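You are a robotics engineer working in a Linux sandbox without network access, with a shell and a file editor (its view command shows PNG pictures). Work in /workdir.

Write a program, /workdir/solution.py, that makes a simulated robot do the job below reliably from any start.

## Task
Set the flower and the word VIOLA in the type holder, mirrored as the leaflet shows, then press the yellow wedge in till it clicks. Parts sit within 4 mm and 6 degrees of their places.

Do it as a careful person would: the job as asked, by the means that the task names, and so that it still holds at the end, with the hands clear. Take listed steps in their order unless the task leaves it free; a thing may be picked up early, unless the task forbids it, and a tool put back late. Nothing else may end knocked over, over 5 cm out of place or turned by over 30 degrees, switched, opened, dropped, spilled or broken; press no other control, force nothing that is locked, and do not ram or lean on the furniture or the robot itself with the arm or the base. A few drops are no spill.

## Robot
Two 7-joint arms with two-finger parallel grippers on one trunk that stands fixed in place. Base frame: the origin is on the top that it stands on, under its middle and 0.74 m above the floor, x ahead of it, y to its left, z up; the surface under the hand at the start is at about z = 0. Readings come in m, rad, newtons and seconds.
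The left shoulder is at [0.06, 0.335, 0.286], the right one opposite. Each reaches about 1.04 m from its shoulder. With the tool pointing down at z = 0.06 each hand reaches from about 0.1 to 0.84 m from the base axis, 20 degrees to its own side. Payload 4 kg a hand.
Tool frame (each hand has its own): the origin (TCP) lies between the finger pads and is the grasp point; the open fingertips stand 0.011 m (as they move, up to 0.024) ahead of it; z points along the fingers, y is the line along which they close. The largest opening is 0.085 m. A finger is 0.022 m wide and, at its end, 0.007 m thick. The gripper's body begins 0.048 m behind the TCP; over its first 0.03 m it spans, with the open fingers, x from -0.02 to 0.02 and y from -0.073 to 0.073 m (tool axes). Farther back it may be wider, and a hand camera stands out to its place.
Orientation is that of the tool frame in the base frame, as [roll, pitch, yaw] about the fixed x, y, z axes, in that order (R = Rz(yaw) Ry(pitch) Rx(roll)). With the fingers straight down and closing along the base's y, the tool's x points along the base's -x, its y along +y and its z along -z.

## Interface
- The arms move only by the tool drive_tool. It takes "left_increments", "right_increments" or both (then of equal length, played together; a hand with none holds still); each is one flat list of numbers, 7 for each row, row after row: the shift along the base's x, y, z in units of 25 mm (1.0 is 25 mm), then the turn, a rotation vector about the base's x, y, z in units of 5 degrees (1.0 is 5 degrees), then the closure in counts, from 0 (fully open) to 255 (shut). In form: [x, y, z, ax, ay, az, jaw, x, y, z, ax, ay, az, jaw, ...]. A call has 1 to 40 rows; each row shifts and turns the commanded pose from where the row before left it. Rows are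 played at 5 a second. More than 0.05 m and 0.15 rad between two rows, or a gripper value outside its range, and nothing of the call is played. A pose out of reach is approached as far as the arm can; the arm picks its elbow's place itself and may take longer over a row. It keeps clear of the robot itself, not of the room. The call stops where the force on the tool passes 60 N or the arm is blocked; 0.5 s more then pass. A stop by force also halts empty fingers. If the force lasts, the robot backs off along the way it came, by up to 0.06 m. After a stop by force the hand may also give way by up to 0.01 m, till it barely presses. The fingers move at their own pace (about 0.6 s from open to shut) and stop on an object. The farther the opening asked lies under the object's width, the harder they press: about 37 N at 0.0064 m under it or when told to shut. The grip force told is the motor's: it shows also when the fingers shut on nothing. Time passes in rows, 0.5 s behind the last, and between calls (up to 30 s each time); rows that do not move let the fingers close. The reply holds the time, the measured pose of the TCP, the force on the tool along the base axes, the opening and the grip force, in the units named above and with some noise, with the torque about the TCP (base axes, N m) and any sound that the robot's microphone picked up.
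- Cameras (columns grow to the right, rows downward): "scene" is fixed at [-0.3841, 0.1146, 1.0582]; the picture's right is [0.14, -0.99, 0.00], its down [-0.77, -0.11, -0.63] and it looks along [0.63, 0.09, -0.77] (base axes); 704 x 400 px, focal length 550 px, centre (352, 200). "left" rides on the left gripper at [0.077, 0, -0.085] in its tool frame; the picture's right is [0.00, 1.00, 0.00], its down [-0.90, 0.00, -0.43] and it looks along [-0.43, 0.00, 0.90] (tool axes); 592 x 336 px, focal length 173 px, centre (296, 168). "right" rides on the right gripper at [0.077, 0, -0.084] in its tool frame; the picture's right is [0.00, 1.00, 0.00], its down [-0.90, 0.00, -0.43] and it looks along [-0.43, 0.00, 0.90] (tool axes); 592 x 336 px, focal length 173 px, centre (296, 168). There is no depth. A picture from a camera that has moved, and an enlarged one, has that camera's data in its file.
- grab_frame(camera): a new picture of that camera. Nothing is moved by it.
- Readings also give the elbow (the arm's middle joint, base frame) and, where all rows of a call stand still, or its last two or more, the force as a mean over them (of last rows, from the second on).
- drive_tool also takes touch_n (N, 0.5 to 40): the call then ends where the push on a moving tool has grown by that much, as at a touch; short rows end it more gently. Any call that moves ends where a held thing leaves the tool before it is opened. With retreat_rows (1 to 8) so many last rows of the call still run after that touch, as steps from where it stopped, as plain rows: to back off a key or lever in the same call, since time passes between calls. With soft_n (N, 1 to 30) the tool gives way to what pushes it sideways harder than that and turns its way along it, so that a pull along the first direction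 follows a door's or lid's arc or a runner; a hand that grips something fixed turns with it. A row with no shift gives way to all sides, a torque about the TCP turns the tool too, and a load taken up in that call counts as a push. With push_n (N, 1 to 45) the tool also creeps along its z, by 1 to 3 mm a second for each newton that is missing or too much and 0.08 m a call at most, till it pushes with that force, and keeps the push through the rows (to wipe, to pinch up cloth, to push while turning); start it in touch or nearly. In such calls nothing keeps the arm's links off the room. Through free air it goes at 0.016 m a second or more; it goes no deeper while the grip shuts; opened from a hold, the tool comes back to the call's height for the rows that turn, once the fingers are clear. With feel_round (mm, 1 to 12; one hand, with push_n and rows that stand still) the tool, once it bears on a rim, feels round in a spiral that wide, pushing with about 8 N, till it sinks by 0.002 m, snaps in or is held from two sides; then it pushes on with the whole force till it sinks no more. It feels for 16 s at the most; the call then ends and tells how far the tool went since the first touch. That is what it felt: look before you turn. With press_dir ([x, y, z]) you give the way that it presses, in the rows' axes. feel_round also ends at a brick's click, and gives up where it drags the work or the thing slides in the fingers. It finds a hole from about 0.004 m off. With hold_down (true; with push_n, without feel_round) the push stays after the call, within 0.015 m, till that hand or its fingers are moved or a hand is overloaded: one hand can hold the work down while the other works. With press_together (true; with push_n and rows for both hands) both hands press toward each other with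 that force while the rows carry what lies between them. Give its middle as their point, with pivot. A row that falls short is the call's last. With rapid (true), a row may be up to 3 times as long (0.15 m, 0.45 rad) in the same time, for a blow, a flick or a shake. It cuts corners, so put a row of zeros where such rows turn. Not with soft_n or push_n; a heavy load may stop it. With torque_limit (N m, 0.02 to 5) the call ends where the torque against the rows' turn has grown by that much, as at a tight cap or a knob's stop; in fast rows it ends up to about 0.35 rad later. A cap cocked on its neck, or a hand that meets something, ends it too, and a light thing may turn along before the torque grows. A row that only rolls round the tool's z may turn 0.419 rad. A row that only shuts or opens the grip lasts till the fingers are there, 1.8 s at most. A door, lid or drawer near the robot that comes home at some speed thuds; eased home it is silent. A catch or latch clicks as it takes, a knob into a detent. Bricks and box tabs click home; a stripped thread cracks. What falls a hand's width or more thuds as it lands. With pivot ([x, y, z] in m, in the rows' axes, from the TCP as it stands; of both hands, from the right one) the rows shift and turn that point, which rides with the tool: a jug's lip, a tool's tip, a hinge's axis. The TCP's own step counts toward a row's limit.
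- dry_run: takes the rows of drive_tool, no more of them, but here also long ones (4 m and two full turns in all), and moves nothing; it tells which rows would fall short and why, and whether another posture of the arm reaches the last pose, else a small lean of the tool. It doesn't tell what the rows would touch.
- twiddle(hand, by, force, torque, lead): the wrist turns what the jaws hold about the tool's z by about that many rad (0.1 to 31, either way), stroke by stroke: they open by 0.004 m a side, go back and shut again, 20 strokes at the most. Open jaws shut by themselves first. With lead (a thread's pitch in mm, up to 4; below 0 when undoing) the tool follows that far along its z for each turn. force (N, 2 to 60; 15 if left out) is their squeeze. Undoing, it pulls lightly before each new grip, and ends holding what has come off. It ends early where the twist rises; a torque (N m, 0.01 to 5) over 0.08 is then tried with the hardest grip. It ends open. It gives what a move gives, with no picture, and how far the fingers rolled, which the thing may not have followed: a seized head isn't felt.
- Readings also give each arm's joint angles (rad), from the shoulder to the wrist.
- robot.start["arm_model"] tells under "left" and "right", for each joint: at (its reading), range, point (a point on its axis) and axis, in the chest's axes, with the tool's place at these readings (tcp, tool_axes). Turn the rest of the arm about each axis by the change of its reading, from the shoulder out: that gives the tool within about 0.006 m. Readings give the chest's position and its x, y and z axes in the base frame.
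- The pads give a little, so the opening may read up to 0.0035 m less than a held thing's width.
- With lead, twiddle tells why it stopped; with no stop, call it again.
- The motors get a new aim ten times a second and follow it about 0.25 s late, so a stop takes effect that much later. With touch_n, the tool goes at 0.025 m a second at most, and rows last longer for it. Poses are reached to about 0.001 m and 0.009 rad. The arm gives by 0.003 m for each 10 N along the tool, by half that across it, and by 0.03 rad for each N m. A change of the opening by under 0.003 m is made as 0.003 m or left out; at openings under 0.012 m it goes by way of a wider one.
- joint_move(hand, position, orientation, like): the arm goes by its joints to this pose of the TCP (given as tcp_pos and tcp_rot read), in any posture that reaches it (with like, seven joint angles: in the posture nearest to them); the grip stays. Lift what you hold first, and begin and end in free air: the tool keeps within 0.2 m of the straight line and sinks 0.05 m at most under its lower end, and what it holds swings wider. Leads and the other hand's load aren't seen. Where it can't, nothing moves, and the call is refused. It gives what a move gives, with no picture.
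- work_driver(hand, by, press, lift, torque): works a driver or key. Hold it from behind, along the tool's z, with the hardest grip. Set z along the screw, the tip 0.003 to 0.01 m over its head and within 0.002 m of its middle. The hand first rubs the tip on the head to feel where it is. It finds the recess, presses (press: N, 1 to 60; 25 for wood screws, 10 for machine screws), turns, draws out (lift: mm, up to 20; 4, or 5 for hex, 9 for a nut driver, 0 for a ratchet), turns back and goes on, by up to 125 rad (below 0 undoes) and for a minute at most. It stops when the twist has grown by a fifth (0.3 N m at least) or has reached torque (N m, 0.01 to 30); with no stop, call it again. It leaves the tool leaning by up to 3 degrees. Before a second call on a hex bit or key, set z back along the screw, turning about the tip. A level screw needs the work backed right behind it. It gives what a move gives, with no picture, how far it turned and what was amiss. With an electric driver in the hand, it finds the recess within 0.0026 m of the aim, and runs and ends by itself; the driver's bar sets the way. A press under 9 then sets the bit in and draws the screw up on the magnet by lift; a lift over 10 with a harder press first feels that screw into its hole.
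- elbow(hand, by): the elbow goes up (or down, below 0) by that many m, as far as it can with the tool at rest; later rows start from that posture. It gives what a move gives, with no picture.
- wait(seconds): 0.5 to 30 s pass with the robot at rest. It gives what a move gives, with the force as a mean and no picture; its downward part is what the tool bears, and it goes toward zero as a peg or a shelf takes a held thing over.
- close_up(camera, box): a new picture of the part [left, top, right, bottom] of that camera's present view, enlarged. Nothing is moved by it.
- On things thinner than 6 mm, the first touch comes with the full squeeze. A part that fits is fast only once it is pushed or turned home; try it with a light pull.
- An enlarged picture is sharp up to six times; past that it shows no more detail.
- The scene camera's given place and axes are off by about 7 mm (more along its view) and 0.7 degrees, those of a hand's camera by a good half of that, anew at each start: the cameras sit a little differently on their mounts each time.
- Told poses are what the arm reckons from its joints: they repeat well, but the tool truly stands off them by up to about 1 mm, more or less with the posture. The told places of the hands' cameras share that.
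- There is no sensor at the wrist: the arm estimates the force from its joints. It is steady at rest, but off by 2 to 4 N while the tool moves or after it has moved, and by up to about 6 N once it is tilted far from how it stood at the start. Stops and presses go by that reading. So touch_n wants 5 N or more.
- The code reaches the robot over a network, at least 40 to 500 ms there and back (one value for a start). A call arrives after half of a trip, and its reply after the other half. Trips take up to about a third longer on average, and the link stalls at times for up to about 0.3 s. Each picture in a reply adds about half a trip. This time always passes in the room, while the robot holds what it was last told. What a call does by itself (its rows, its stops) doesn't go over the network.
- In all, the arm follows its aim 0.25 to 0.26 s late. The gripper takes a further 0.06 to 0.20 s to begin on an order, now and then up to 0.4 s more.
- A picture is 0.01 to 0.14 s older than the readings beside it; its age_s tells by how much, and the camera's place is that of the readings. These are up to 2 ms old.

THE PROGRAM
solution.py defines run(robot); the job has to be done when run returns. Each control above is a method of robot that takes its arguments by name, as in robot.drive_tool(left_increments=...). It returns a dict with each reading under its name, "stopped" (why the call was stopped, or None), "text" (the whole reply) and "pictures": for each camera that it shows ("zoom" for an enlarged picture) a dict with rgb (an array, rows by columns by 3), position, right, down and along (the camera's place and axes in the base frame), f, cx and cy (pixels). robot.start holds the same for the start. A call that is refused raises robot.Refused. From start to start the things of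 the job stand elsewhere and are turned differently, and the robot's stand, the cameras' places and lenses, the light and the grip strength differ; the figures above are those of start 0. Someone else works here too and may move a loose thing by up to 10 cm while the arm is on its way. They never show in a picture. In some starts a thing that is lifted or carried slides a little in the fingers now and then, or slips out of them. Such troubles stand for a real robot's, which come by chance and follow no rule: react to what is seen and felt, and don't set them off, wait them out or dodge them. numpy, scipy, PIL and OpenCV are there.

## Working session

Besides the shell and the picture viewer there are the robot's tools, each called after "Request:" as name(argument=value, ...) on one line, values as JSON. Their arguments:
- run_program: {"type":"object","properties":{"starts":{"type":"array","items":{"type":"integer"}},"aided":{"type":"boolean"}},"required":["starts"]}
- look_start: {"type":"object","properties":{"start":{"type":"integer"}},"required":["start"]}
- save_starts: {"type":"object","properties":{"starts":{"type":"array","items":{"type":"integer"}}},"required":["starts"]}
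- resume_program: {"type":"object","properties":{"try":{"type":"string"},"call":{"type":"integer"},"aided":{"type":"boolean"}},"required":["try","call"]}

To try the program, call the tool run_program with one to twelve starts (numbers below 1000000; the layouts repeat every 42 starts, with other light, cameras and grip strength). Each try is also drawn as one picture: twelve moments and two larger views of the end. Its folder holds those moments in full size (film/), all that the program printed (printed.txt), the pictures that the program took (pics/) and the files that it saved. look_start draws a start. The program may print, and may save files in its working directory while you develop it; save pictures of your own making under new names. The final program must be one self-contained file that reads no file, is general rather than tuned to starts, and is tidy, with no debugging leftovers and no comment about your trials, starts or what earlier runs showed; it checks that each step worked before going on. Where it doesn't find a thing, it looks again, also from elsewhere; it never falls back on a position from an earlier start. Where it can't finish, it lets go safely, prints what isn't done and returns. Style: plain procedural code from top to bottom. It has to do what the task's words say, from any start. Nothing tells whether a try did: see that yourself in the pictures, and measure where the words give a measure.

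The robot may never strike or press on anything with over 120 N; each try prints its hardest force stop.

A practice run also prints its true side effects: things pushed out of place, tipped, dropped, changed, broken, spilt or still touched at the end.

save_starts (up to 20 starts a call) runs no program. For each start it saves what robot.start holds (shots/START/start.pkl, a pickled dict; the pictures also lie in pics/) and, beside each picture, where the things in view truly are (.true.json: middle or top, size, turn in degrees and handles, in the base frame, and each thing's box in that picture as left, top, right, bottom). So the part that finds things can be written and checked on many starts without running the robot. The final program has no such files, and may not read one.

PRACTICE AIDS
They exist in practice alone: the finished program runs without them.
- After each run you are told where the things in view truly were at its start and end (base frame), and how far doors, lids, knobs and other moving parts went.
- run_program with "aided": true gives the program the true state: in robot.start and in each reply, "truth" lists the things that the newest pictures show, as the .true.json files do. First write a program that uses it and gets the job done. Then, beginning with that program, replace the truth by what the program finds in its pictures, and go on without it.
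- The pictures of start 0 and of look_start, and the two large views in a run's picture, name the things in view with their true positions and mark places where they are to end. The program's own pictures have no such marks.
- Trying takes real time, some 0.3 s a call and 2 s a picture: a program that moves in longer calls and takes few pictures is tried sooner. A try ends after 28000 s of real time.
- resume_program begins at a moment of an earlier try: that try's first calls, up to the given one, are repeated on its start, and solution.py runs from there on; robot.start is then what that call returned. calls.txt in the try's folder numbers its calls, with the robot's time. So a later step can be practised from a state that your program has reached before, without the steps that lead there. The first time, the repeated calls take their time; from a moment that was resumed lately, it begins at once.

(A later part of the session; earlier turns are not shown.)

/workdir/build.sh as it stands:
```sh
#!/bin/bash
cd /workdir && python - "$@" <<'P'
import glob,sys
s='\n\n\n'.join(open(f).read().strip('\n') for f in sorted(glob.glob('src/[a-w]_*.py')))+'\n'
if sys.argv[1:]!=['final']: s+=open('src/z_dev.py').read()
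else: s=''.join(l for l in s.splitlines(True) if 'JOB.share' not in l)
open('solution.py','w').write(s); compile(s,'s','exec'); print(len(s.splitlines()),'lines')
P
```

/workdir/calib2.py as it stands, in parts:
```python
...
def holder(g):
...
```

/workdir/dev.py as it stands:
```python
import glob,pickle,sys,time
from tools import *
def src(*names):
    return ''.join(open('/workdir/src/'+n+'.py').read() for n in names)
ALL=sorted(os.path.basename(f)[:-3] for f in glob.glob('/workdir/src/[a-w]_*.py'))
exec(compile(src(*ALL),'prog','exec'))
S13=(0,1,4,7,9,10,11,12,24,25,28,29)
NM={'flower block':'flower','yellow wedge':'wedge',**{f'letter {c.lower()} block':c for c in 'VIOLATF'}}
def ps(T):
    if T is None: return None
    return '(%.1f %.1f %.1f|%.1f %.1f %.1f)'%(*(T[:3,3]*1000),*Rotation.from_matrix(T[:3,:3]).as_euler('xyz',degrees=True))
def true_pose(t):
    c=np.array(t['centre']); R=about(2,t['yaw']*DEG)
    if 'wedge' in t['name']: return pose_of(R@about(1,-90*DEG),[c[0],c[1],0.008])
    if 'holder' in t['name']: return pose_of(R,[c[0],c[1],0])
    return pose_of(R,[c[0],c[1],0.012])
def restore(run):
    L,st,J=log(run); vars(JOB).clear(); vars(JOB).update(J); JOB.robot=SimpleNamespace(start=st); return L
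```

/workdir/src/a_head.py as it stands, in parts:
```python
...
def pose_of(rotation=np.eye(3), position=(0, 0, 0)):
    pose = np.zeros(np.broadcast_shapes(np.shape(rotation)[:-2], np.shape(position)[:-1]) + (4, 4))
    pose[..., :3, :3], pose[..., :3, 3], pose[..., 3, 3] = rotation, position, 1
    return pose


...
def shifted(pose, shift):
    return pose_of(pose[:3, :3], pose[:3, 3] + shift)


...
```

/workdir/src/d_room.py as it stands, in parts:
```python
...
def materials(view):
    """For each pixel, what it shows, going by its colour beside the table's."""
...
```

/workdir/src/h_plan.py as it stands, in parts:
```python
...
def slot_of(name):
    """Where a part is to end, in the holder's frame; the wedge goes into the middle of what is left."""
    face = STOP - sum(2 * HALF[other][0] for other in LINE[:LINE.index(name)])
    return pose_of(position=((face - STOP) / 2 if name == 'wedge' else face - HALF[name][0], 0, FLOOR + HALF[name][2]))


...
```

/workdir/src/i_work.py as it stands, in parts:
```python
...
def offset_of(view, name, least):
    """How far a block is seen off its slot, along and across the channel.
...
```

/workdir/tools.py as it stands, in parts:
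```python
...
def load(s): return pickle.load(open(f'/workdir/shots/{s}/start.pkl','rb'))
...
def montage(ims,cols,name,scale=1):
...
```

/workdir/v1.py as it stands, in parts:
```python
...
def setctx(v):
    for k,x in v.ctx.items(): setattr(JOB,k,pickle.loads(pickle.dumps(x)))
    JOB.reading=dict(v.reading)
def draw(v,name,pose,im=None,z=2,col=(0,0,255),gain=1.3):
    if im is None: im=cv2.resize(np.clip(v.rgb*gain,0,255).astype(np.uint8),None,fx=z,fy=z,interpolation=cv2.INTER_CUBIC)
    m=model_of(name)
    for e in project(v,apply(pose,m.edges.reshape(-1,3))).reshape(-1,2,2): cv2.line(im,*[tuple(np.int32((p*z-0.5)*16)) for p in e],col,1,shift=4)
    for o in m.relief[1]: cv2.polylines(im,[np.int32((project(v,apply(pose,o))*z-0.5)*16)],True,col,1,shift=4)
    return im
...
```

```bash
cd /workdir && ./build.sh && cat runs/043_start2029/pics/26[45]_zoom.json runs/043_start2029/pics/271_zoom.json | tr -d ' \n'; echo; cat src/f_holder.py
```

```text
1623 lines
{"position":[0.1872,0.2023,0.2294],"right":[1.0,0.0085,-0.0005],"down":[0.0083,-0.9645,0.264],"along":[0.0017,-0.2639,-0.9645],"f":873.5,"cx":278.3,"cy":-24.3,"age_s":0.077}{"position":[0.1872,0.2023,0.2292],"right":[1.0,0.0086,-0.0006],"down":[0.0084,-0.9645,0.2641],"along":[0.0016,-0.2641,-0.9645],"f":269.7,"cx":292.1,"cy":195.3,"age_s":0.076}{"position":[0.1882,0.2078,0.2268],"right":[1.0,0.0087,-0.0047],"down":[0.0097,-0.9486,0.3164],"along":[-0.0017,-0.3164,-0.9487],"f":753.3,"cx":285.1,"cy":161.5,"age_s":0.092}
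# ---------------------------------------------------------------- finding the holder

def holder_solids(margin=0.0):
    """The holder's plate and its four walls."""
    boxes = [((0, 0, 7.5), (99, 35, 7.5)), ((0, 19.5, 21), (79, 4, 5.5)), ((0, -19.5, 21), (79, 4, 5.5)),
             ((73.5, 0, 21), (5.5, 15, 5.5)), ((-73.5, 0, 21), (5.5, 15, 5.5))]
    if JOB.holder is None:
        return []
    return [solid(JOB.holder @ pose_of(position=middle), half, margin) for middle, half in np.array(boxes) * MM]


def holder_edges():
    """The edges of the holder's walls, brass stop and plate: along it (x from, x to, y, z) and across it (x, y, z)."""
    along = [(-100, 100, 23.6, 26.7), (-100, 100, 25, 16), (-85, 85, 15.7, 27), (-85, 85, 14.3, 16),
             (68, 79.3, 14.6, 27), (-125, 125, 35.3, 15.8), (-125, 125, 35.5, 1.9)]
    across = [(68.3, 17, 27), (79.1, 17, 27), (-68.8, 17, 27), (-79.7, 26, 27), (99.1, 42, 15.8), (-99.1, 42, 15.8)]
    return np.concatenate([pieces((start, side * y, z), (end, side * y, z), int((end - start) / 12) + 1)
                           for start, end, y, z in along for side in (-1, 1)]
                          + [pieces((x, -y, z), (x, y, z), 6) for x, y, z in across]) * MM


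def mark_scores(view, poses):
    """For each pose of the holder, how many spots show their due colour, less how many do not.

    The spots lie on the brass stop, on and beside the white dot and on the letters already set.
    """
    seen, light = materials(view), view.rgb.min(2)
    brass, covered = np.isin(seen, WARM) | (view.rgb[..., 0] > 220), np.zeros(seen.shape, np.uint8)
    if JOB.held:
        covered = cv2.dilate(sketch(covered, view, JOB.held.name, view.tool @ JOB.held.pose), disc(3))
    marks = [(grid((70, 77), (-12, 0, 12), [RIM / MM]) * MM, np.where(brass, 0 if JOB.set else 1, -1)),
             (grid((87, 91), (-2, 2), [17]) * MM, np.where(light > 1.5 * np.median(light), 1, -1)),
             (grid((90, 93), (-10, 10), [17]) * MM, np.where(brass, -1, 0))]
    marks += [(apply(slot_of(name), model_of(name).strokes), np.where(seen == RED, 1, -1))
              for name in JOB.set if FACES[name]]
    scores = np.zeros(len(poses))
    for points, gains in marks:
        points = points.reshape(-1, 3)
        points = points[in_sight(view, apply(JOB.holder, points) + 0.5 * MM * UP, holder_solids())]
        scores += sample(gains * (covered == 0), project(view, apply(poses, points))).sum(1)
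    return scores


def fit_holder(view, shift, turns, least):
    """Lay the holder on a picture, up to this shift and by one of these turns from where it was; tells whether it fits.

    The marks give the rough place and have to reach the least score; the edges give the exact place.
    The faint ends alone do not tell the place along the channel, so that is kept when no mark is in view.
    """
    start, steps = JOB.holder, np.arange(-shift, shift + 0.1 * MM, 1 * MM)
    offsets = pose_of(about(2, turns)[:, None], grid(steps, steps, [0]).reshape(-1, 3)).reshape(-1, 4, 4)
    scores = mark_scores(view, start @ offsets)
    marked = scores.max() > 2.5
    likely = offsets[scores > scores.max() - 3 if marked else np.abs(offsets[:, 0, 3]) < 0.1 * MM]
    JOB.holder = start @ likely[len(likely) // 2]
    in_hand = [part_solid(JOB.held.name, view.tool @ JOB.held.pose)] if JOB.held else []
    edges, size = holder_edges(), pixel_size(view, start[:3, 3])
    edges = edges[in_sight(view, apply(JOB.holder, edges.mean(1)) + 0.5 * MM * UP, holder_solids() + in_hand)]
    ends = np.array([(-STOP, 0, 0), (STOP, 0, 0)])
    handicaps = np.linalg.norm(apply(likely, ends) - ends, axis=2).sum(1) / (2 * MM)
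    rough = best_on_edges(view, edges, start @ likely, max(0.8 * MM / size, 1), handicaps)
    pose, share = fit_edges(view, edges, rough, np.array([2 * marked, 2, 0, 0, 0, 20]) * MM, 1.5 * MM / size)
    JOB.share = share, scores.max()
    fits = share > 0.35 and scores.max() >= least
    JOB.holder = pose if fits else start
    return fits


def refit_holder(view):
    """Measure the holder anew, near to where it was; tells whether it is still there."""
    return fit_holder(view, 10 * MM, np.arange(-2, 3) * DEG, -4)


def find_holder(view):
    """Seek the holder in a wide picture as a dark bar on the table, then measure it in an enlarged one."""
    step = 5 * MM
    spots = grid(np.arange(-0.1, 0.8, step), np.arange(-0.8, 0.8, step), [FLOOR])[:, :, 0]
    pixels = project(view, spots)
    on_table = sample(materials(view) == TABLE, pixels) * (on_map(JOB.to_tall, spots) > 0)
    light = np.log(sample(view.rgb[..., 1], pixels) + 6)
    around = cv2.GaussianBlur(light * on_table, (0, 0), 10) / (cv2.GaussianBlur(on_table, (0, 0), 10) + 1e-3)
    dark = np.float32(np.clip(around - light, -0.4, 0.4) * on_table)
    offsets, yaws = grid(*[np.arange(-24, 25) * step] * 2, [0])[:, :, 0], np.arange(0, 180, 4) * DEG
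    scores = np.array([cv2.filter2D(dark, -1, np.float32((np.abs(offsets @ about(2, yaw)) < (0.1, 0.036, 1)).all(2)))
                       for yaw in yaws])
    which, row, column = np.unravel_index(scores.argmax(), scores.shape)
    before, JOB.holder = JOB.holder, pose_of(about(2, yaws[which]), spots[row, column] * [1, 1, 0])
    close = look_at(view.hand, JOB.holder[:3, 3], 0.42)
    turns = np.arange(-8, 9, 2) * DEG
    if fit_holder(close, 28 * MM, np.r_[turns, turns + np.pi], 2.5) and fit_holder(close, 2 * MM, turns / 8, 2.5):
        return True
    JOB.holder = before
    return False
```

Request:
run_program(starts=[2029], aided=true)

```text
start 2029: the program ran to its end; ended at 354 s after 228 calls; force stops 0; side effects: none; picture: runs/045_start2029/film.png
truly, at the start (base frame, m): type holder middle [0.188, 0.08, 0.014], turned -90.0 degrees; flower block middle [0.257, 0.054, 0.013], turned 15.0 degrees; letter v block middle [0.336, 0.23, 0.013], turned 173.0 degrees; letter i block middle [0.108, 0.014, 0.013], turned 176.0 degrees; letter o block middle [0.219, 0.246, 0.013], turned 80.0 degrees; letter l block middle [0.369, -0.05, 0.013], turned 4.0 degrees; letter a block middle [0.263, -0.106, 0.013], turned 10.0 degrees; yellow wedge middle [0.208, 0.359, 0.008], turned 0.0 degrees; leaflet middle [0.544, -0.004, 0.133], turned -104.0 degrees; letter f block middle [0.178, -0.13, 0.013], turned -96.0 degrees; letter t block middle [0.178, 0.29, 0.013], turned -86.0 degrees
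truly, at the end (base frame, m): type holder middle [0.188, 0.08, 0.014], turned -90.0 degrees; flower block middle [0.188, 0.024, 0.029], turned -90.0 degrees; letter v block middle [0.188, 0.045, 0.029], turned -90.0 degrees; letter i block middle [0.188, 0.062, 0.029], turned 90.0 degrees; letter o block middle [0.188, 0.079, 0.029], turned 90.0 degrees; letter l block middle [0.188, 0.099, 0.029], turned -90.0 degrees; letter a block middle [0.188, 0.119, 0.029], turned -90.0 degrees; yellow wedge middle [0.188, 0.139, 0.031], turned -90.0 degrees
The line is set and the wedge has clicked.
```

```bash
cd /workdir && tail -48 runs/045_start2029/out.txt | cut -c1-230; cat v1.py; cat src/e_parts.py
```

```text
 322.9 take ('wedge', np.True_) 
 322.9 travel ('l', True, [0.0, -0.3, 0.0, 1.2, 0.0, 1.7, 0.0], '(341.4 328.8 618.6|180.0 -31.2 0.0)') 
 322.9 route 1 
 326.1 travel ('r', True, [1.0, 0.55, -0.39, 1.79, 0.25, 0.67, 0.07], '(187.9 142.8 134.2|-179.8 -9.9 90.1)') 
 326.1 look ('46r', 'measure_held') 
 326.1 measure_held ([0.96, '(0.0 -0.0 0.0|-0.0 3.0 -0.0)'], 'TE(-0.2 -0.0|0.1) z112.0') 
 326.1 look ('47r', 'check_holder') 
 326.1 fit_holder (np.True_, [0.61, 19.0], '(188.9 80.2 0.0|0.0 -0.0 -89.7)', 'TE(0.9 0.2|0.3) z14.0') 
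 328.1 drive ('r', 'z86.3', 'err', [0.3, -0.1, -0.2], 'F', [-0.3, -0.9, -0.7], 'gap', 0.0281, '', {}) 
 331.5 drive ('r', 'z44.3', 'err', [-0.1, 1.6, 10.1], 'F', [-0.9, 0.5, 0.4], 'gap', 0.0281, 'STOP', {'touch_n': 6}) 
 331.5 lower 1.1 
 332.6 set_jaws ('r', np.float64(37.0), 0.0367, 0.0) 
 333.6 drive ('r', 'z87.4', 'err', [0.2, -1.8, -0.2], 'F', [-0.2, -1.0, -1.2], 'gap', 0.0367, '', {}) 
 334.8 drive ('r', 'z134.4', 'err', [0.2, -1.6, 0.5], 'F', [-0.2, -0.5, -0.5], 'gap', 0.0367, '', {}) 
 334.8 seat True 
 334.8 look ('48r', 'set_line') 
 334.8 seen_set ('wedge', True, [1.0, 0.0, 0.0], 'TE(0.9 0.2|0.3) z14.0') 
 334.8 > press_wedge ('right',)
 336.3 set_jaws ('r', 0, 0.0, 27.6) 
 337.5 drive ('r', 'z80.7', 'err', [0.3, -2.0, 0.0], 'F', [-0.7, -1.0, -1.0], 'gap', 0.0, '', {}) 
 337.5    TEXT drive_tool ['heard: snap']
 340.5 drive ('r', 'z45.7', 'err', [-0.0, -1.1, 25.5], 'F', [-0.6, -0.3, 0.4], 'gap', 0.0, 'STOP', {'touch_n': 20}) 
 341.3 drive ('r', 'z90.7', 'err', [0.0, -0.6, -0.2], 'F', [-0.1, 0.1, -0.9], 'gap', 0.0, '', {}) 
 341.3 > inspect ()
 342.3 drive ('r', 'z100.0', 'err', [-0.2, -0.9, 0.0], 'F', [-0.3, 0.6, -1.5], 'gap', 0.0, '', {}) 
 342.3 route 1 
 347.2 travel ('r', True, [0.0, -0.3, 0.0, 1.2, 0.0, 1.7, 0.0], '(340.8 -328.8 618.7|179.9 -31.0 0.2)') 
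 347.2 route 1 
 348.6 travel ('l', True, [0.0, -0.1, 0.0, 1.35, 0.0, 1.9, 0.0], '(313.2 329.0 494.2|179.9 0.7 0.0)') 
 348.6 look ('49l', 'lookouts') 
 348.6 look ('50l', 'inspect') 
 348.6 fit_holder (np.True_, [0.82, 50.98], '(191.7 78.4 0.0|0.0 -0.0 -89.7)', 'TE(3.7 -1.6|0.3) z14.0') 
 348.6 seen_set ('flower', True, [0.75, -0.01, 0.0], 'TE(3.7 -2.3|0.3) z14.0') 
 348.6 seen_set ('V', True, [0.69, 0.05, -0.32], 'TE(3.7 -2.3|0.3) z14.0') 
 348.6 seen_set ('I', True, [0.63, -0.12, 0.64], 'TE(3.7 -2.4|0.3) z14.0') 
 348.6 seen_set ('O', True, [0.68, -0.38, 0.32], 'TE(3.7 -2.2|0.3) z14.0') 
 348.6 seen_set ('L', True, [0.68, -0.0, 0.0], 'TE(3.7 -1.9|0.3) z14.0') 
 348.6 seen_set ('A', True, [0.72, -0.18, 1.28], 'TE(3.7 -1.9|0.3) z14.0') 
 348.6 seen_set ('wedge', True, [1.0, 0.0, 0.0], 'TE(3.7 -1.7|0.3) z14.0') 
 348.6 > let_go ()
 348.6 route 1 
 350.9 travel ('l', True, [0.0, -0.3, 0.0, 1.2, 0.0, 1.7, 0.0], '(341.6 329.2 618.6|-179.8 -31.1 -0.1)') 
 350.9 travel ('r', True, [0.0, -0.3, 0.0, 1.2, 0.0, 1.7, 0.0], '(341.3 -328.5 618.4|179.9 -30.9 0.3)') 
 350.9 travel ('l', True, [0.0, -0.3, 0.0, 1.2, 0.0, 1.7, 0.0], '(341.6 329.2 618.6|-179.8 -31.1 -0.1)') 
 350.9 travel ('r', True, [0.0, -0.3, 0.0, 1.2, 0.0, 1.7, 0.0], '(341.3 -328.5 618.4|179.9 -30.9 0.3)') 
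 352.1 set_jaws ('l', 85.1, 0.0852, 0.0) 
 353.9 set_jaws ('r', 85.1, 0.0852, 0.0) 
 353.9 END cpu 30
from t3 import *
def setctx(v):
    for k,x in v.ctx.items(): setattr(JOB,k,pickle.loads(pickle.dumps(x)))
    JOB.reading=dict(v.reading)
def draw(v,name,pose,im=None,z=2,col=(0,0,255),gain=1.3):
    if im is None: im=cv2.resize(np.clip(v.rgb*gain,0,255).astype(np.uint8),None,fx=z,fy=z,interpolation=cv2.INTER_CUBIC)
    m=model_of(name)
    for e in project(v,apply(pose,m.edges.reshape(-1,3))).reshape(-1,2,2): cv2.line(im,*[tuple(np.int32((p*z-0.5)*16)) for p in e],col,1,shift=4)
    for o in m.relief[1]: cv2.polylines(im,[np.int32((project(v,apply(pose,o))*z-0.5)*16)],True,col,1,shift=4)
    return im
if __name__=='__main__':
    L=restore(sys.argv[1]); ims=[]
    for i,v in enumerate(L):
        if v.who=='measure_held' and len(ims)<4:
            h=v.ctx['held']; h2=L[i+1].ctx['held']; print(v.rgb.shape,v.f)
            im=draw(v,h.name,v.tool@h.pose,z=1,col=(0,255,0)); ims.append(draw(v,h.name,v.tool@h2.pose,im,z=1))
    montage(ims,2,'m.png')
    ims=[]
    for i,v in enumerate(L):
        if v.who=='check_holder' and len(ims)<6: ims.append(hov(v,L[i+1].ctx['holder'],z=1))
    montage(ims,2,'m2.png')
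# ---------------------------------------------------------------- recognising the parts

@lru_cache(maxsize=None)
def model_of(name):
    """A part's corners, faces and edges, and the outlines of its raised face."""
    x, y, z = HALF[name]
    rings = [(5 * MM, 12.4 * MM, -z), (x, y, -8 * MM), (x, y, z)] if name == 'wedge' else [(x, y, -z), (x, y, z)]
    rings = np.array(rings)[:, None] * [(1, 1, 1), (-1, 1, 1), (-1, -1, 1), (1, -1, 1)]
    rings -= BEVEL * np.sign(rings)
    corners = rings.reshape(-1, 3)
    ends = [(ring[i - 1], ring[i]) for ring in rings for i in range(4)] + list(zip(corners, corners[4:]))
    face = np.zeros((300, 300), np.uint8)
    for stroke in FACES[name]:
        cv2.polylines(face, [np.int32(np.array(stroke) * 10 + 150)], False, 1, round(STROKE / MM * 10))
    outlines = [(cv2.approxPolyDP(outline, 2, True)[:, 0] - 150) * 0.1 * MM
                for outline in cv2.findContours(face, cv2.RETR_LIST, cv2.CHAIN_APPROX_NONE)[0]]
    relief = [[np.column_stack([outline, np.full(len(outline), z + height)]) for outline in outlines]
              for height in (RELIEF / 3, RELIEF)]
    strokes = (np.argwhere(cv2.erode(face, disc(10)))[:, ::-1] - 150) * 0.1 * MM
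    strokes = np.column_stack([strokes, np.full(len(strokes), z + RELIEF)])[::len(strokes) // 8 + 1]
    edges = np.concatenate([pieces(a, b, int(np.linalg.norm(b - a) / (7 * MM)) + 1) for a, b in ends])
    return SimpleNamespace(corners=corners, faces=ConvexHull(corners).equations, edges=edges, relief=relief,
                           strokes=strokes, points=np.vstack([corners, *relief[1]]))


def height_of(name, rotation):
    """How far a part's middle lies above its lowest point."""
    return -(model_of(name).points @ rotation[2]).min()


def turns_needed(pose):
    """How many quarter turns a part is from standing upright."""
    return round(1 - pose[2, 2])


def part_solid(name, pose):
    relief = 0 if name == 'wedge' else RELIEF / 2
    return solid(pose @ pose_of(position=relief * UP), HALF[name] + relief * UP)


def sketch(canvas, view, name, pose):
    """Draw the materials that a part would show; in the channel, the walls hide its foot."""
    def pixels(points):
        return np.int32((project(view, np.maximum(apply(pose, points), lowest)) - 0.5) * 16)

    in_channel = np.less(np.abs(between(JOB.holder, pose)[:2, 3]), (STOP, 5 * MM)).all()
    model, lowest = model_of(name), (-np.inf, -np.inf, RIM * in_channel)
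    body = [([cv2.convexHull(pixels(model.corners))], YELLOW if name == 'wedge' else WOOD)]
    relief = [([pixels(outline) for outline in layer], RED) for layer in model.relief if layer]
    face_in_view = between(pose, view.pose)[2, 3] > HALF[name][2]
    for outlines, material in body + relief if face_in_view else relief + body:
        cv2.fillPoly(canvas, outlines, material, shift=4)
    return canvas


def known_parts():
    """The parts whose places are known, loose or set."""
    return [*JOB.places.items(), *((name, JOB.holder @ slot_of(name)) for name in JOB.set)]


def sketch_known(canvas, view):
    """Draw the brass stop and the known parts, the nearest last."""
    brass = apply(JOB.holder, grid((STOP, 80 * MM), (-15 * MM, 15 * MM), (FLOOR, RIM)).reshape(-1, 3))
    cv2.fillPoly(canvas, [cv2.convexHull(np.int32(project(view, brass)))], YELLOW)
    for name, pose in sorted(known_parts(), key=lambda part: -apart(view.pose, part[1])[0]):
        if between(view.pose, pose)[2, 3] > 0.04:
            sketch(canvas, view, name, pose)
    return canvas


def matches(view, point, guesses, reach, grain):
    """Shift each guess (name, pose) across the line of sight till its colours suit the picture best.

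    Gives (score, name, pose), the best first. What the known parts explain is no gain to a guess.
    """
    eye, margin = view.pose[:3, 3], int(reach / grain)
    rotation = Rotation.align_vectors([point - eye], [view.pose[:3, 2]])[0].as_matrix() @ view.pose[:3, :3]
    size = 2 * (int(0.028 / grain) + margin)
    patch = SimpleNamespace(pose=pose_of(rotation, eye), f=np.linalg.norm(point - eye) / grain,
                            centre=np.full(2, size / 2))
    steps = (np.arange(size) + 0.5 - size / 2) * grain
    pixels = project(view, point + grid(steps, steps)[..., ::-1] @ rotation[:, :2].T) - 0.5
    seen = ndimage.map_coordinates(materials(view), [pixels[..., 1], pixels[..., 0]], order=0, cval=OTHER)
    behind = sketch_known(np.zeros((size, size), np.uint8), patch)
    gains = np.float32(LIKENESS[1:, seen] - LIKENESS[behind, seen]).transpose(1, 2, 0) * grain ** 2
    found = []
    for name, pose in guesses:
        drawn = sketch(np.zeros_like(behind), patch, name, pose)[margin:size - margin, margin:size - margin]
        scores = cv2.matchTemplate(gains, np.eye(4, 3, -1, np.float32)[drawn], cv2.TM_CCORR)
        _, score, _, place = cv2.minMaxLoc(scores, disc(margin))
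        found.append((score, name, shifted(pose, rotation[:, :2] @ (np.array(place) - margin) * grain)))
    return sorted(found, key=lambda match: -match[0])


def agreement(view, name, pose):
    """The share of a part's body, and of its raised face, that shows the right colour; the lesser of the two."""
    drawn, seen = sketch(np.zeros(view.rgb.shape[:2], np.uint8), view, name, pose), materials(view)
    sliver = (0.15 if turns_needed(pose) else 0.05) * np.count_nonzero(drawn)
    shown = [material for material in WARM if (drawn == material).sum() > sliver]
    return min((np.mean(seen[drawn == material] == material) for material in shown), default=0)


def spill(view, pose):
    """The share of yellow in a band round the wedge, which is high if the thing there is larger than the wedge."""
    drawn, size = sketch(np.zeros(view.rgb.shape[:2], np.uint8), view, 'wedge', pose), pixel_size(view, pose[:3, 3])
    distance = ndimage.distance_transform_edt(drawn == 0) * size
    band = (distance > 2.5 * MM) & (distance < 8 * MM)
    return np.count_nonzero(materials(view)[band] == YELLOW) / max(band.sum(), 1)


def in_sight(view, points, solids):
    """Which of the points are hidden neither by the solids nor by the known parts or the fingers."""
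    pad = gap_of(view.hand) / 2 / MM
    gripper = [((0, pad + 8, 4), (11, 7, 19)), ((0, pad + 24, -40), (20, 22, 25)), ((0, 30, -90), (20, 30, 43))]
    solids = solids + [solid(pose, HALF[name] - BEVEL) for name, pose in known_parts()] + [
        solid(view.tool @ pose_of(position=np.multiply(middle, (1, side, 1)) * MM), np.multiply(half, MM))
        for (middle, half), side in product(gripper, (-1, 1))]
    rays = view.pose[:3, 3] - points
    rays /= np.linalg.norm(rays, axis=1, keepdims=True)
    return gaps_to(solids, points[:, None] + rays[:, None] * np.arange(1, 110, 2)[:, None] * MM).min(1) > 0


def visible_edges(view, name, pose):
    """Those of a part's edges that the camera can see."""
    model = model_of(name)
    middles = model.edges.mean(1)
    nudged = middles + 1e-3 * (between(pose, view.pose)[:3, 3] - middles)
    outside = (nudged @ model.faces[:, :3].T + model.faces[:, 3]).max(1) > 0.01 * MM
    return model.edges[outside & in_sight(view, apply(pose, middles), holder_solids())]


def fit_part(view, name, pose, spread):
    """Lay a part's edges on the picture's."""
    edges = visible_edges(view, name, pose)
    if len(edges) < 4:
        return pose, 0
    return fit_edges(view, edges, pose, spread, 1.5 * MM / pixel_size(view, pose[:3, 3]))


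def favour(name, pose):
    """A fallen part can look alike in different ways of lying, so the way in which it was last seen gets a bonus."""
    if name in JOB.earlier and turns_needed(pose) and close_to(pose, JOB.earlier[name], 12 * MM, 15 * DEG):
        return (110 * (name != 'wedge') + 30 * JOB.surprises) * MM ** 2
    return 0


def recognise(view, point, kinds, level=0.0):
    """Which of the kinds (name, resting turn) lies on a level near the point, and how: (score, name, pose)."""
    def resting(name, rotation, through):
        return pose_of(rotation, on_plane(view, project(view, through), (level + height_of(name, rotation)) * UP))

    guesses = [(name, resting(name, rotation, point)) for name, rest in kinds
               for rotation in about(2, np.arange(0, 360, 10) * DEG) @ rest]
    found, best = matches(view, point, guesses, 12 * MM, 0.7 * MM), []
    for _, name, pose in sorted(found, key=lambda match: -match[0] - favour(*match[1:])):
        if len(best) < 5 and all(name != old or apart(pose, where)[1] > 25 * DEG for old, where in best):
            best.append((name, resting(name, pose[:3, :3], pose[:3, 3])))
    fitted = []
    for name, pose in best:
        upward = np.abs(pose[2, :3])
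        pose, share = fit_part(view, name, pose, np.r_[3 * MM * (1 - upward), 0.1 * upward])
        score = matches(view, best[0][1][:3, 3], [(name, pose)], 1 * MM, 0.25 * MM)[0][0]
        fitted.append((score + 200 * MM ** 2 * share + favour(name, pose), name, pose))
    return max(fitted, key=lambda fit: fit[0])
```

```bash
cd /workdir && cat t3.py | head -40; cat > t60.py <<'P'
from v1 import *
import json
from PIL import Image
L=restore('045_start2029'); v0=[v for v in L if v.name=='48r'][0]; setctx(v0)
j=json.load(open('runs/043_start2029/pics/271_zoom.json')); rgb=np.array(Image.open('runs/043_start2029/pics/271_zoom.png').convert('RGB'))
axes=np.column_stack([j['right'],j['down'],j['along']]); R=Rotation.from_matrix(axes@MOUNT[:3,:3].T).as_matrix()
tool=pose_of(R,np.array(j['position'])-R@np.array([0.077,0,-0.084])); print(tool[:3,3],v0.tool[:3,3])
v=SimpleNamespace(hand='right',rgb=rgb,tool=tool,pose=tool@JOB.mounts['right'],f=j['f'],centre=np.array([j['cx'],j['cy']]))
H=JOB.holder.copy(); ims=[]
for w in (v0,v):
    for d in (-3,-2,-1,0,1,2,3):
        JOB.holder=shifted(H,d*MM*H[:3,0]); print(d,offset_of(w,'A',0.65)*1000,np.round(JOB.share,2))
    JOB.holder=H
    im=draw(w,'A',H@slot_of('A'),z=1); ims+= [draw(w,'wedge',H@slot_of('wedge'),im,z=1), np.uint8([[0,90,90],[220,180,120],[200,0,0],[255,255,0],[90,90,90]])[materials(w)]]
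montage(ims,2,'m.png')
P
python t60.py
```

```text
from dev import *
PAL=np.array([[0,90,90],[220,170,110],[255,0,0],[255,255,0],[60,60,60]],np.uint8)
def overlay(v,name,pose,half=50,z=3):
    c=project(v,pose[:3,3]).astype(int); im=cv2.resize(np.clip(v.rgb*1.3,0,255).astype(np.uint8),None,fx=z,fy=z,interpolation=cv2.INTER_CUBIC)
    m=model_of(name)
    for e in project(v,apply(pose,m.edges.reshape(-1,3))).reshape(-1,2,2): cv2.line(im,*[tuple(np.int32((p*z-0.5)*16)) for p in e],(0,0,255),1,shift=4)
    for o in m.relief[1]: cv2.polylines(im,[np.int32((project(v,apply(pose,o))*z-0.5)*16)],True,(0,255,255),1,shift=4)
    im=cv2.copyMakeBorder(im,*[half*z]*4,0); return im[c[1]*z:(c[1]+2*half)*z,c[0]*z:(c[0]+2*half)*z]
if __name__=='__main__':
  ims=[]; rng=np.random.default_rng(0); E=[]
  kinds=[(n,np.eye(3)) for n in WIDTHS]+[('wedge',about(1,-90*DEG))]
  for s in S13:
    L=restore(f'013_start{s}'); JOB.tints={}
    V=[v for v in L if v.f<200]; learn_tint(V[1]); learn_tint(V[3]); T=truth(s); out=[]
    for v in L:
        if getattr(v,'what','') in NM:
            tp=true_pose(T[v.what]); t=time.time()
            name,pose,q=recognise(v,tp[:3,3]+np.r_[rng.normal(0,.003,2),0],kinds); t=time.time()-t
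            d=(pose-tp)[:3,3]*1000; a=apart(pose,tp)[1]/DEG
            if name in 'IO': a=min(a,180-a)
            F=JOB.fitted; nxt=[f for f in F[1:] if not(f[1]==name and (name in 'IO' or apart(f[2],pose)[1]<0.3))]
            mg=1-nxt[0][0]/F[0][0] if nxt else 1
            E.append((name,*d[:2],a,q,F[0][3],mg,t))
            if name!=NM[v.what] or a>3 or np.hypot(*d[:2])>6: print(s,v.what,name,d.round(1),round(a,1),round(q,2),[(f[1],round(f[4]*1e6),round(f[3],2)) for f in F])
            if s in (0,4,9,11): ims.append(overlay(v,name,pose,42,2))
  for n in HALF:
    A=np.array([e[1:] for e in E if e[0]==n]); print(n,'dxy rms',np.sqrt((A[:,:2]**2).mean(0)).round(1),'ang max',A[:,2].max().round(1),'q',A[:,3].min().round(2),A[:,3].mean().round(2),'share',A[:,4].min().round(2),'margin',A[:,5].min().round(3),A[:,5].mean().round(3),'t',A[:,6].mean().round(2))
  montage(ims,9,'m.png')
def hov(v,pose,z=2,gain=1.6,E=None):
    im=cv2.resize(np.clip(v.rgb*gain,0,255).astype(np.uint8),None,fx=z,fy=z,interpolation=cv2.INTER_CUBIC)
    for e in project(v,apply(pose,(holder_edges() if E is None else E).reshape(-1,3))).reshape(-1,2,2): cv2.circle(im,tuple(np.int32((e.mean(0)*z-0.5)*16)),20,(255,0,255),-1,shift=4)
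    return im
[0.18833849 0.14169927 0.13397935] [0.1886 0.1434 0.1349]
-3 [inf inf] [0.63 2.65 0.3 ]
-2 [inf inf] [ 0.62  1.32 -0.  ]
-1 [inf inf] [0.62 0.33 0.3 ]
0 [inf inf] [ 0.63 -0.66  0.3 ]
1 [inf inf] [ 0.62 -1.98  0.3 ]
2 [inf inf] [ 0.62 -2.97  0.01]
3 [inf inf] [ 0.63 -3.96  0.31]
-3 [inf inf] [ 0.53  4.63 -0.28]
-2 [inf inf] [ 0.54  3.64 -0.59]
-1 [inf inf] [ 0.54  2.32 -0.29]
0 [inf inf] [ 0.54  1.32 -0.3 ]
1 [inf inf] [ 0.53 -0.   -0.6 ]
2 [inf inf] [ 0.54 -0.99 -0.6 ]
3 [inf inf] [ 0.55 -1.99 -0.31]
```

View /workdir/m.png

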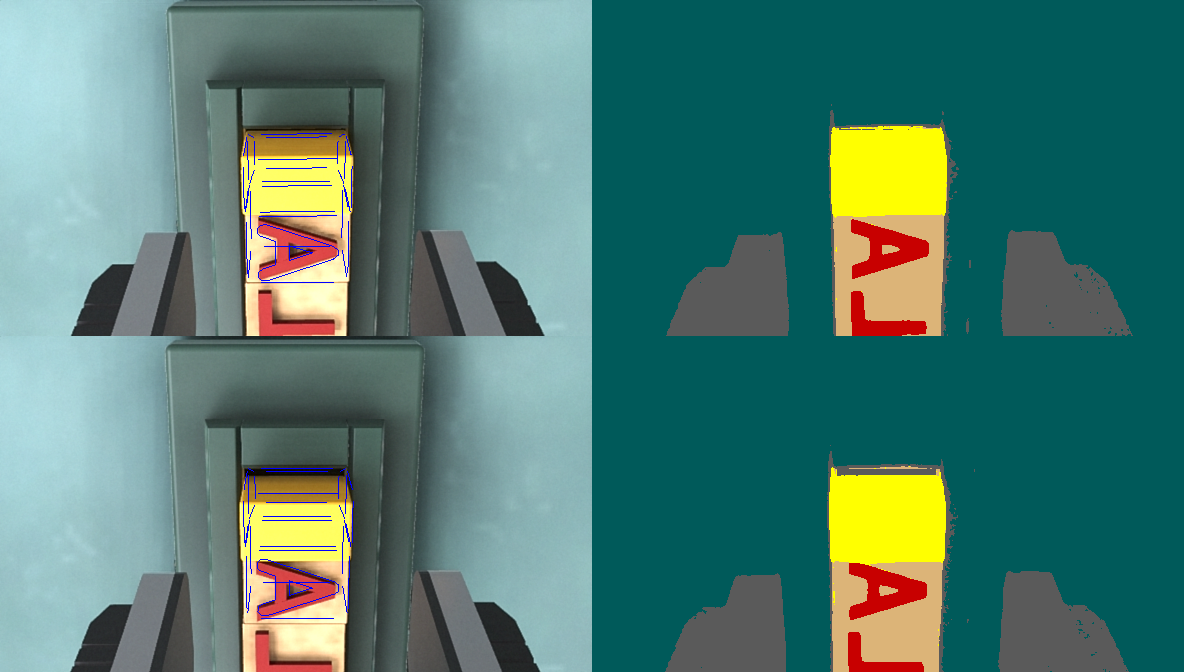

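```bash
cd /workdir && head -c 900 runs/044_start2029/printed.txt; echo; grep -n "def slot_of" -A10 solution.py; cat > solution.py <<'P'
import numpy as np
def show(tag,r,h):
    print(tag,'t',r['t'],r[h+'_tcp_pos'],r[h+'_tcp_rot'],r[h+'_contact_force'],r[h+'_joint angles'],r['stopped'],[l[:200] for l in r['text'].split('\n') if l and not l.startswith(('left_','right_','t:','chest','truth'))])
def run(robot):
    s=robot.start
    show('start',s,'right')
P
```

```text
start t 362.1 [0.1879, 0.1472, 0.0804] [3.141, -0.122, 1.58] [-0.6, -0.1, -0.9] None ["right joints allow a turn about the tool's z of: [4.014, -3.665]"]
[('type holder', [0.188, 0.08, 0.014], -90.0, {'size': [0.2, 0.072, 0.027], 'tilt': 0, 'foot_top_z': [0.0, 0.027]}), ('letter a block', [0.188, 0.118, 0.029], -90.0, {'size': [0.022, 0.028, 0.027], 'tilt': 0, 'foot_top_z': [0.016, 0.043]}), ('yellow wedge', [0.188, 0.137, 0.032], -90.0, {'size': [0.016, 0.028, 0.03], 'tilt': 0, 'foot_top_z': [0.017, 0.047]})]
press t 365.5 [0.1884, 0.1548, 0.072] [3.137, -0.141, 1.579] [-0.1, -0.4, 3.2] stopped in row 13 (right hand): the force on the tool changed by as much as was asked; the commanded pose now lies on the row's line, as far along as the tool got ["right joints allow a turn about the tool's z of: [4.014, -3.665]", "stopped in row 13 (right hand): the force on the tool changed by as much
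987:def slot_of(name):
988-    """Where a part is to end, in the holder's frame; the wedge goes into the middle of what is left."""
989-    face = STOP - sum(2 * HALF[other][0] for other in LINE[:LINE.index(name)])
990-    return pose_of(position=((face - STOP) / 2 if name == 'wedge' else face - HALF[name][0], 0, FLOOR + HALF[name][2]))
991-
992-
993-def twins(name, pose):
994-    """The poses that look the same as this one; of a fallen block the face is not to be relied on."""
995-    return [pose, pose @ pose_of(about(2, np.pi))] if name in REVERSIBLE or turns_needed(pose) else [pose]
996-
997-
```

Request:
resume_program(try="043_start2029", call=228, aided=true)

```text
start 2029: the program ran to its end; ended at 356 s after 0 calls; force stops 0; side effects: ty wedge is still touched; picture: runs/046_start2029/film.png
truly, at the start (base frame, m): type holder middle [0.188, 0.08, 0.014], turned -90.0 degrees; flower block middle [0.257, 0.054, 0.013], turned 15.0 degrees; letter v block middle [0.336, 0.23, 0.013], turned 173.0 degrees; letter i block middle [0.108, 0.014, 0.013], turned 176.0 degrees; letter o block middle [0.219, 0.246, 0.013], turned 80.0 degrees; letter l block middle [0.369, -0.05, 0.013], turned 4.0 degrees; letter a block middle [0.263, -0.106, 0.013], turned 10.0 degrees; yellow wedge middle [0.208, 0.359, 0.008], turned 0.0 degrees; leaflet middle [0.544, -0.004, 0.133], turned -104.0 degrees; letter f block middle [0.178, -0.13, 0.013], turned -96.0 degrees; letter t block middle [0.178, 0.29, 0.013], turned -86.0 degrees
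truly, at the end (base frame, m): type holder middle [0.188, 0.08, 0.014], turned -90.0 degrees; flower block middle [0.188, 0.024, 0.029], turned -90.0 degrees; letter v block middle [0.188, 0.045, 0.029], turned -90.0 degrees; letter i block middle [0.188, 0.062, 0.029], turned 90.0 degrees; letter o block middle [0.188, 0.079, 0.029], turned 90.0 degrees; letter l block middle [0.188, 0.099, 0.029], turned -90.0 degrees; letter a block middle [0.188, 0.118, 0.029], turned -90.0 degrees; yellow wedge middle [0.188, 0.137, 0.033], turned -90.0 degrees; letter t block middle [0.178, 0.29, 0.013], turned -86.0 degrees; letter f block middle [0.178, -0.13, 0.013], turned -96.0 degrees; leaflet middle [0.544, -0.004, 0.133], turned -104.0 degrees
start t 356.1 [0.1878, 0.1434, 0.0544] [-3.138, -0.127, 1.58] [-0.5, -1.2, 0.5] [1.077, 0.709, -0.305, 1.81, 0.311, 0.545, 0.021] stopped in row 14 (right hand): the force on the tool changed by as much as was asked; the commanded pose now lies on the row's line, as far along as the tool got ["right joints allow a turn about the tool's z of: [4.189, -3.665]", "stopped in row 14 (right hand): the force on the tool changed by as much as was asked; the commanded pose now lies on the row's line, as far along as the tool got"]
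```

Request:
resume_program(try="043_start2029", call=233, aided=true)

```text
start 2029: the program ran to its end; ended at 361 s after 0 calls; force stops 0; side effects: none; picture: runs/047_start2029/film.png
truly, at the start (base frame, m): type holder middle [0.188, 0.08, 0.014], turned -90.0 degrees; flower block middle [0.257, 0.054, 0.013], turned 15.0 degrees; letter v block middle [0.336, 0.23, 0.013], turned 173.0 degrees; letter i block middle [0.108, 0.014, 0.013], turned 176.0 degrees; letter o block middle [0.219, 0.246, 0.013], turned 80.0 degrees; letter l block middle [0.369, -0.05, 0.013], turned 4.0 degrees; letter a block middle [0.263, -0.106, 0.013], turned 10.0 degrees; yellow wedge middle [0.208, 0.359, 0.008], turned 0.0 degrees; leaflet middle [0.544, -0.004, 0.133], turned -104.0 degrees; letter f block middle [0.178, -0.13, 0.013], turned -96.0 degrees; letter t block middle [0.178, 0.29, 0.013], turned -86.0 degrees
truly, at the end (base frame, m): type holder middle [0.188, 0.08, 0.014], turned -90.0 degrees; flower block middle [0.188, 0.024, 0.029], turned -90.0 degrees; letter v block middle [0.188, 0.045, 0.029], turned -90.0 degrees; letter i block middle [0.188, 0.062, 0.029], turned 90.0 degrees; letter o block middle [0.188, 0.079, 0.029], turned 90.0 degrees; letter l block middle [0.188, 0.099, 0.029], turned -90.0 degrees; letter a block middle [0.188, 0.118, 0.029], turned -90.0 degrees; yellow wedge middle [0.188, 0.137, 0.032], turned -90.0 degrees; letter t block middle [0.178, 0.29, 0.013], turned -86.0 degrees; letter f block middle [0.178, -0.13, 0.013], turned -96.0 degrees; leaflet middle [0.544, -0.004, 0.133], turned -104.0 degrees
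start t 360.9 [0.1882, 0.143, 0.1341] [3.142, -0.122, 1.579] [-1.3, -1.5, -1.6] [1.031, 0.576, -0.374, 1.735, 0.251, 0.757, 0.068] None ["right joints allow a turn about the tool's z of: [4.014, -3.665]"]
```

```bash
cd /workdir && cat > t61.py <<'P'
import glob,pickle,re,numpy as np,os
from collections import Counter
C=Counter()
for d in sorted(glob.glob('runs/0[2-4]*_start*')):
    if not os.path.exists(d+'/out.txt') or not os.path.exists(d+'/log.pkl'): continue
    t=open(d+'/out.txt').read()
    if '> press_wedge' not in t: continue
    try: L=pickle.load(open(d+'/log.pkl','rb'))[0]
    except Exception: continue
    v=[v for v in L if v.who=='set_line'][-1]; T=v.truth
    if 'yellow wedge' not in T or 'type holder' not in T: continue
    h,w=T['type holder'],T['yellow wedge']; a=np.radians(h['yaw']); x=np.array([np.cos(a),np.sin(a)])
    off=(np.array(w['centre'][:2])-h['centre'][:2])@x*1000
    n=len(re.findall(r"touch_n': (20|28|36|40)",t.split('> press_wedge')[1]))
    before='snap' in t.split('> press_wedge')[0][-1500:]
    R=v.tool[:3,:3]; tilt=np.degrees(np.arcsin(R[:2,2]@x))
    C[n]+=1
    print(d[5:],'off %.1f'%off,'z',w['centre'][2],w.get('tilt'),'presses',n,'early' if before else '','tilt %.0f'%tilt,'cam',round(R[:2,0]@x))
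print(C)
P
python t61.py > a.txt; tail -1 a.txt; grep -v 'presses 1' a.txt; awk '{print $5,$6,$9}' a.txt | sort | uniq -c; awk '{print int($3)}' a.txt | sort -n | uniq -c;  awk '{print $(NF-2),$NF}' a.txt | sort -n | uniq -c | tr '\n' ';'
```

```text
Traceback (most recent call last):
  File "/workdir/t61.py", line 10, in <module>
    v=[v for v in L if v.who=='set_line'][-1]; T=v.truth
      ~~~~~~~~~~~~~~~~~~~~~~~~~~~~~~~~~~~^^^^
IndexError: list index out of range
```

```bash
cd /workdir && sed -i "s/    v=\[v for v in L if v.who=='set_line'\]\[-1\]; T=v.truth/    V=[v for v in L if getattr(v,'who','')=='set_line']\n    if not V: continue\n    v=V[-1]; T=v.truth/" t61.py; python t61.py > a.txt; tail -1 a.txt; grep -v 'presses 1' a.txt; awk '{print $5,$6,$9}' a.txt | sort | uniq -c; awk '{print int($3-0.5)}' a.txt | sort -n | uniq -c;  awk '{print $(NF-2),$NF}' a.txt | sort -n | uniq -c | tr '\n' ';'
```

```text
Counter({1: 92})
Counter({1: 92})
      1   
     92 0.032 0 tilt
      9 -60
     67 -59
     12 -58
      4 -57
      1 0
      1 -30 -1;      2 -30 1;      2 -17 -1;      1 -7 -1;     20 -0 -1;     16 -0 1;     11 0 -1;     11 0 1;      1 Counter({1: 92}) 92});     22 3 -1;      1 7 1;      1 10 -1;      3 10 1;      1 17 1;
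```

```bash
cd /workdir && cat > solution.py <<'P'
import numpy as np
from scipy.spatial.transform import Rotation
h='right'
def tw(robot):
    r=robot.grab_frame(camera=h)
    return [(t['name'][:8],t['centre'],t['tilt']) for t in r['truth'] if 'wedge' in t['name'] or ' a ' in t['name']]
def show(robot,tag,r):
    print(tag,r[h+'_tcp_pos'],r[h+'_tcp_rot'][1],r[h+'_contact_force'],bool(r['stopped']),'snap' in r['text'],tw(robot))
def run(robot):
    r=robot.start; show(robot,'start',r)
    r=robot.drive_tool(right_increments=[0,0,-7/25,0,0,0,255]); show(robot,'down',r)
    for k in range(12):
        r=robot.drive_tool(right_increments=[0,0,-1/25,0,0,0,255]); show(robot,'step',r)
        if 'snap' in r['text'] or np.linalg.norm(r[h+'_contact_force'])>25: break
    r=robot.drive_tool(right_increments=[0,0,1,0,0,0,255]); show(robot,'up',r)
P
```

```text
(no output)
```

Request:
resume_program(try="043_start2029", call=234, aided=true)

```text
start 2029: the program ran to its end; ended at 377 s after 29 calls; force stops 0; side effects: none; picture: runs/048_start2029/film.png
truly, at the start (base frame, m): type holder middle [0.188, 0.08, 0.014], turned -90.0 degrees; flower block middle [0.257, 0.054, 0.013], turned 15.0 degrees; letter v block middle [0.336, 0.23, 0.013], turned 173.0 degrees; letter i block middle [0.108, 0.014, 0.013], turned 176.0 degrees; letter o block middle [0.219, 0.246, 0.013], turned 80.0 degrees; letter l block middle [0.369, -0.05, 0.013], turned 4.0 degrees; letter a block middle [0.263, -0.106, 0.013], turned 10.0 degrees; yellow wedge middle [0.208, 0.359, 0.008], turned 0.0 degrees; leaflet middle [0.544, -0.004, 0.133], turned -104.0 degrees; letter f block middle [0.178, -0.13, 0.013], turned -96.0 degrees; letter t block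 middle [0.178, 0.29, 0.013], turned -86.0 degrees
truly, at the end (base frame, m): type holder middle [0.188, 0.08, 0.014], turned -90.0 degrees; flower block middle [0.188, 0.024, 0.029], turned -90.0 degrees; letter v block middle [0.188, 0.045, 0.029], turned -90.0 degrees; letter i block middle [0.188, 0.062, 0.029], turned 90.0 degrees; letter o block middle [0.188, 0.079, 0.029], turned 90.0 degrees; letter l block middle [0.188, 0.099, 0.029], turned -90.0 degrees; letter a block middle [0.188, 0.118, 0.029], turned -90.0 degrees; yellow wedge middle [0.188, 0.137, 0.031], turned -90.0 degrees; letter t block middle [0.178, 0.29, 0.013], turned -86.0 degrees; letter f block middle [0.178, -0.13, 0.013], turned -96.0 degrees; leaflet middle [0.544, -0.004, 0.133], turned -104.0 degrees
start [0.1879, 0.1472, 0.0804] -0.122 [-0.6, -0.1, -0.9] False False [('letter a', [0.188, 0.118, 0.029], 0), ('yellow w', [0.188, 0.137, 0.032], 0)]
down [0.1882, 0.1471, 0.0732] -0.12 [0.2, 0.1, -1.0] False False [('letter a', [0.188, 0.118, 0.029], 0), ('yellow w', [0.188, 0.137, 0.032], 0)]
step [0.1883, 0.1471, 0.0727] -0.122 [1.6, -0.3, -0.8] False False [('letter a', [0.188, 0.118, 0.029], 0), ('yellow w', [0.188, 0.137, 0.032], 0)]
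step [0.1883, 0.1474, 0.0724] -0.124 [1.1, 0.1, 0.8] False False [('letter a', [0.188, 0.118, 0.029], 0), ('yellow w', [0.188, 0.137, 0.032], 0)]
step [0.1883, 0.1474, 0.0724] -0.122 [1.0, 0.1, 1.9] False False [('letter a', [0.188, 0.118, 0.029], 0), ('yellow w', [0.188, 0.137, 0.032], 0)]
step [0.1881, 0.148, 0.0722] -0.122 [0.8, -0.2, 4.3] False False [('letter a', [0.188, 0.118, 0.029], 0), ('yellow w', [0.188, 0.137, 0.032], 1)]
step [0.1882, 0.1485, 0.0721] -0.124 [0.1, -0.1, 6.9] False False [('letter a', [0.188, 0.118, 0.029], 0), ('yellow w', [0.188, 0.137, 0.032], 2)]
step [0.1882, 0.1483, 0.0721] -0.124 [0.2, 0.2, 8.4] False False [('letter a', [0.188, 0.118, 0.029], 0), ('yellow w', [0.188, 0.137, 0.032], 1)]
step [0.1884, 0.149, 0.0718] -0.126 [0.4, 0.1, 9.5] False False [('letter a', [0.188, 0.118, 0.029], 0), ('yellow w', [0.188, 0.138, 0.032], 3)]
step [0.1884, 0.1502, 0.0715] -0.129 [0.7, 1.4, 10.9] False False [('letter a', [0.188, 0.118, 0.029], 0), ('yellow w', [0.188, 0.138, 0.032], 6)]
step [0.1883, 0.1507, 0.0709] -0.131 [0.5, 2.5, 11.0] False False [('letter a', [0.188, 0.118, 0.029], 0), ('yellow w', [0.188, 0.138, 0.031], 7)]
step [0.1883, 0.1503, 0.0709] -0.129 [-0.7, 1.9, 12.5] False False [('letter a', [0.188, 0.118, 0.029], 0), ('yellow w', [0.188, 0.138, 0.031], 7)]
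step [0.1883, 0.151, 0.0708] -0.131 [-0.8, 1.8, 13.2] False False [('letter a', [0.188, 0.118, 0.029], 0), ('yellow w', [0.188, 0.138, 0.032], 8)]
step [0.1881, 0.1513, 0.0708] -0.133 [-1.0, 2.0, 14.5] False False [('letter a', [0.188, 0.118, 0.029], 0), ('yellow w', [0.188, 0.138, 0.032], 9)]
up [0.1882, 0.1472, 0.0865] -0.122 [0.6, -0.7, 0.1] False False [('letter a', [0.188, 0.118, 0.029], 0), ('yellow w', [0.188, 0.137, 0.031], 0)]
```

```bash
cd /workdir && cat runs/048_start2029/printed.txt
```

```text
start [0.1879, 0.1472, 0.0804] -0.122 [-0.6, -0.1, -0.9] False False [('letter a', [0.188, 0.118, 0.029], 0), ('yellow w', [0.188, 0.137, 0.032], 0)]
down [0.1882, 0.1471, 0.0732] -0.12 [0.2, 0.1, -1.0] False False [('letter a', [0.188, 0.118, 0.029], 0), ('yellow w', [0.188, 0.137, 0.032], 0)]
step [0.1883, 0.1471, 0.0727] -0.122 [1.6, -0.3, -0.8] False False [('letter a', [0.188, 0.118, 0.029], 0), ('yellow w', [0.188, 0.137, 0.032], 0)]
step [0.1883, 0.1474, 0.0724] -0.124 [1.1, 0.1, 0.8] False False [('letter a', [0.188, 0.118, 0.029], 0), ('yellow w', [0.188, 0.137, 0.032], 0)]
step [0.1883, 0.1474, 0.0724] -0.122 [1.0, 0.1, 1.9] False False [('letter a', [0.188, 0.118, 0.029], 0), ('yellow w', [0.188, 0.137, 0.032], 0)]
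step [0.1881, 0.148, 0.0722] -0.122 [0.8, -0.2, 4.3] False False [('letter a', [0.188, 0.118, 0.029], 0), ('yellow w', [0.188, 0.137, 0.032], 1)]
step [0.1882, 0.1485, 0.0721] -0.124 [0.1, -0.1, 6.9] False False [('letter a', [0.188, 0.118, 0.029], 0), ('yellow w', [0.188, 0.137, 0.032], 2)]
step [0.1882, 0.1483, 0.0721] -0.124 [0.2, 0.2, 8.4] False False [('letter a', [0.188, 0.118, 0.029], 0), ('yellow w', [0.188, 0.137, 0.032], 1)]
step [0.1884, 0.149, 0.0718] -0.126 [0.4, 0.1, 9.5] False False [('letter a', [0.188, 0.118, 0.029], 0), ('yellow w', [0.188, 0.138, 0.032], 3)]
step [0.1884, 0.1502, 0.0715] -0.129 [0.7, 1.4, 10.9] False False [('letter a', [0.188, 0.118, 0.029], 0), ('yellow w', [0.188, 0.138, 0.032], 6)]
step [0.1883, 0.1507, 0.0709] -0.131 [0.5, 2.5, 11.0] False False [('letter a', [0.188, 0.118, 0.029], 0), ('yellow w', [0.188, 0.138, 0.031], 7)]
step [0.1883, 0.1503, 0.0709] -0.129 [-0.7, 1.9, 12.5] False False [('letter a', [0.188, 0.118, 0.029], 0), ('yellow w', [0.188, 0.138, 0.031], 7)]
step [0.1883, 0.151, 0.0708] -0.131 [-0.8, 1.8, 13.2] False False [('letter a', [0.188, 0.118, 0.029], 0), ('yellow w', [0.188, 0.138, 0.032], 8)]
step [0.1881, 0.1513, 0.0708] -0.133 [-1.0, 2.0, 14.5] False False [('letter a', [0.188, 0.118, 0.029], 0), ('yellow w', [0.188, 0.138, 0.032], 9)]
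up [0.1882, 0.1472, 0.0865] -0.122 [0.6, -0.7, 0.1] False False [('letter a', [0.188, 0.118, 0.029], 0), ('yellow w', [0.188, 0.137, 0.031], 0)]
```

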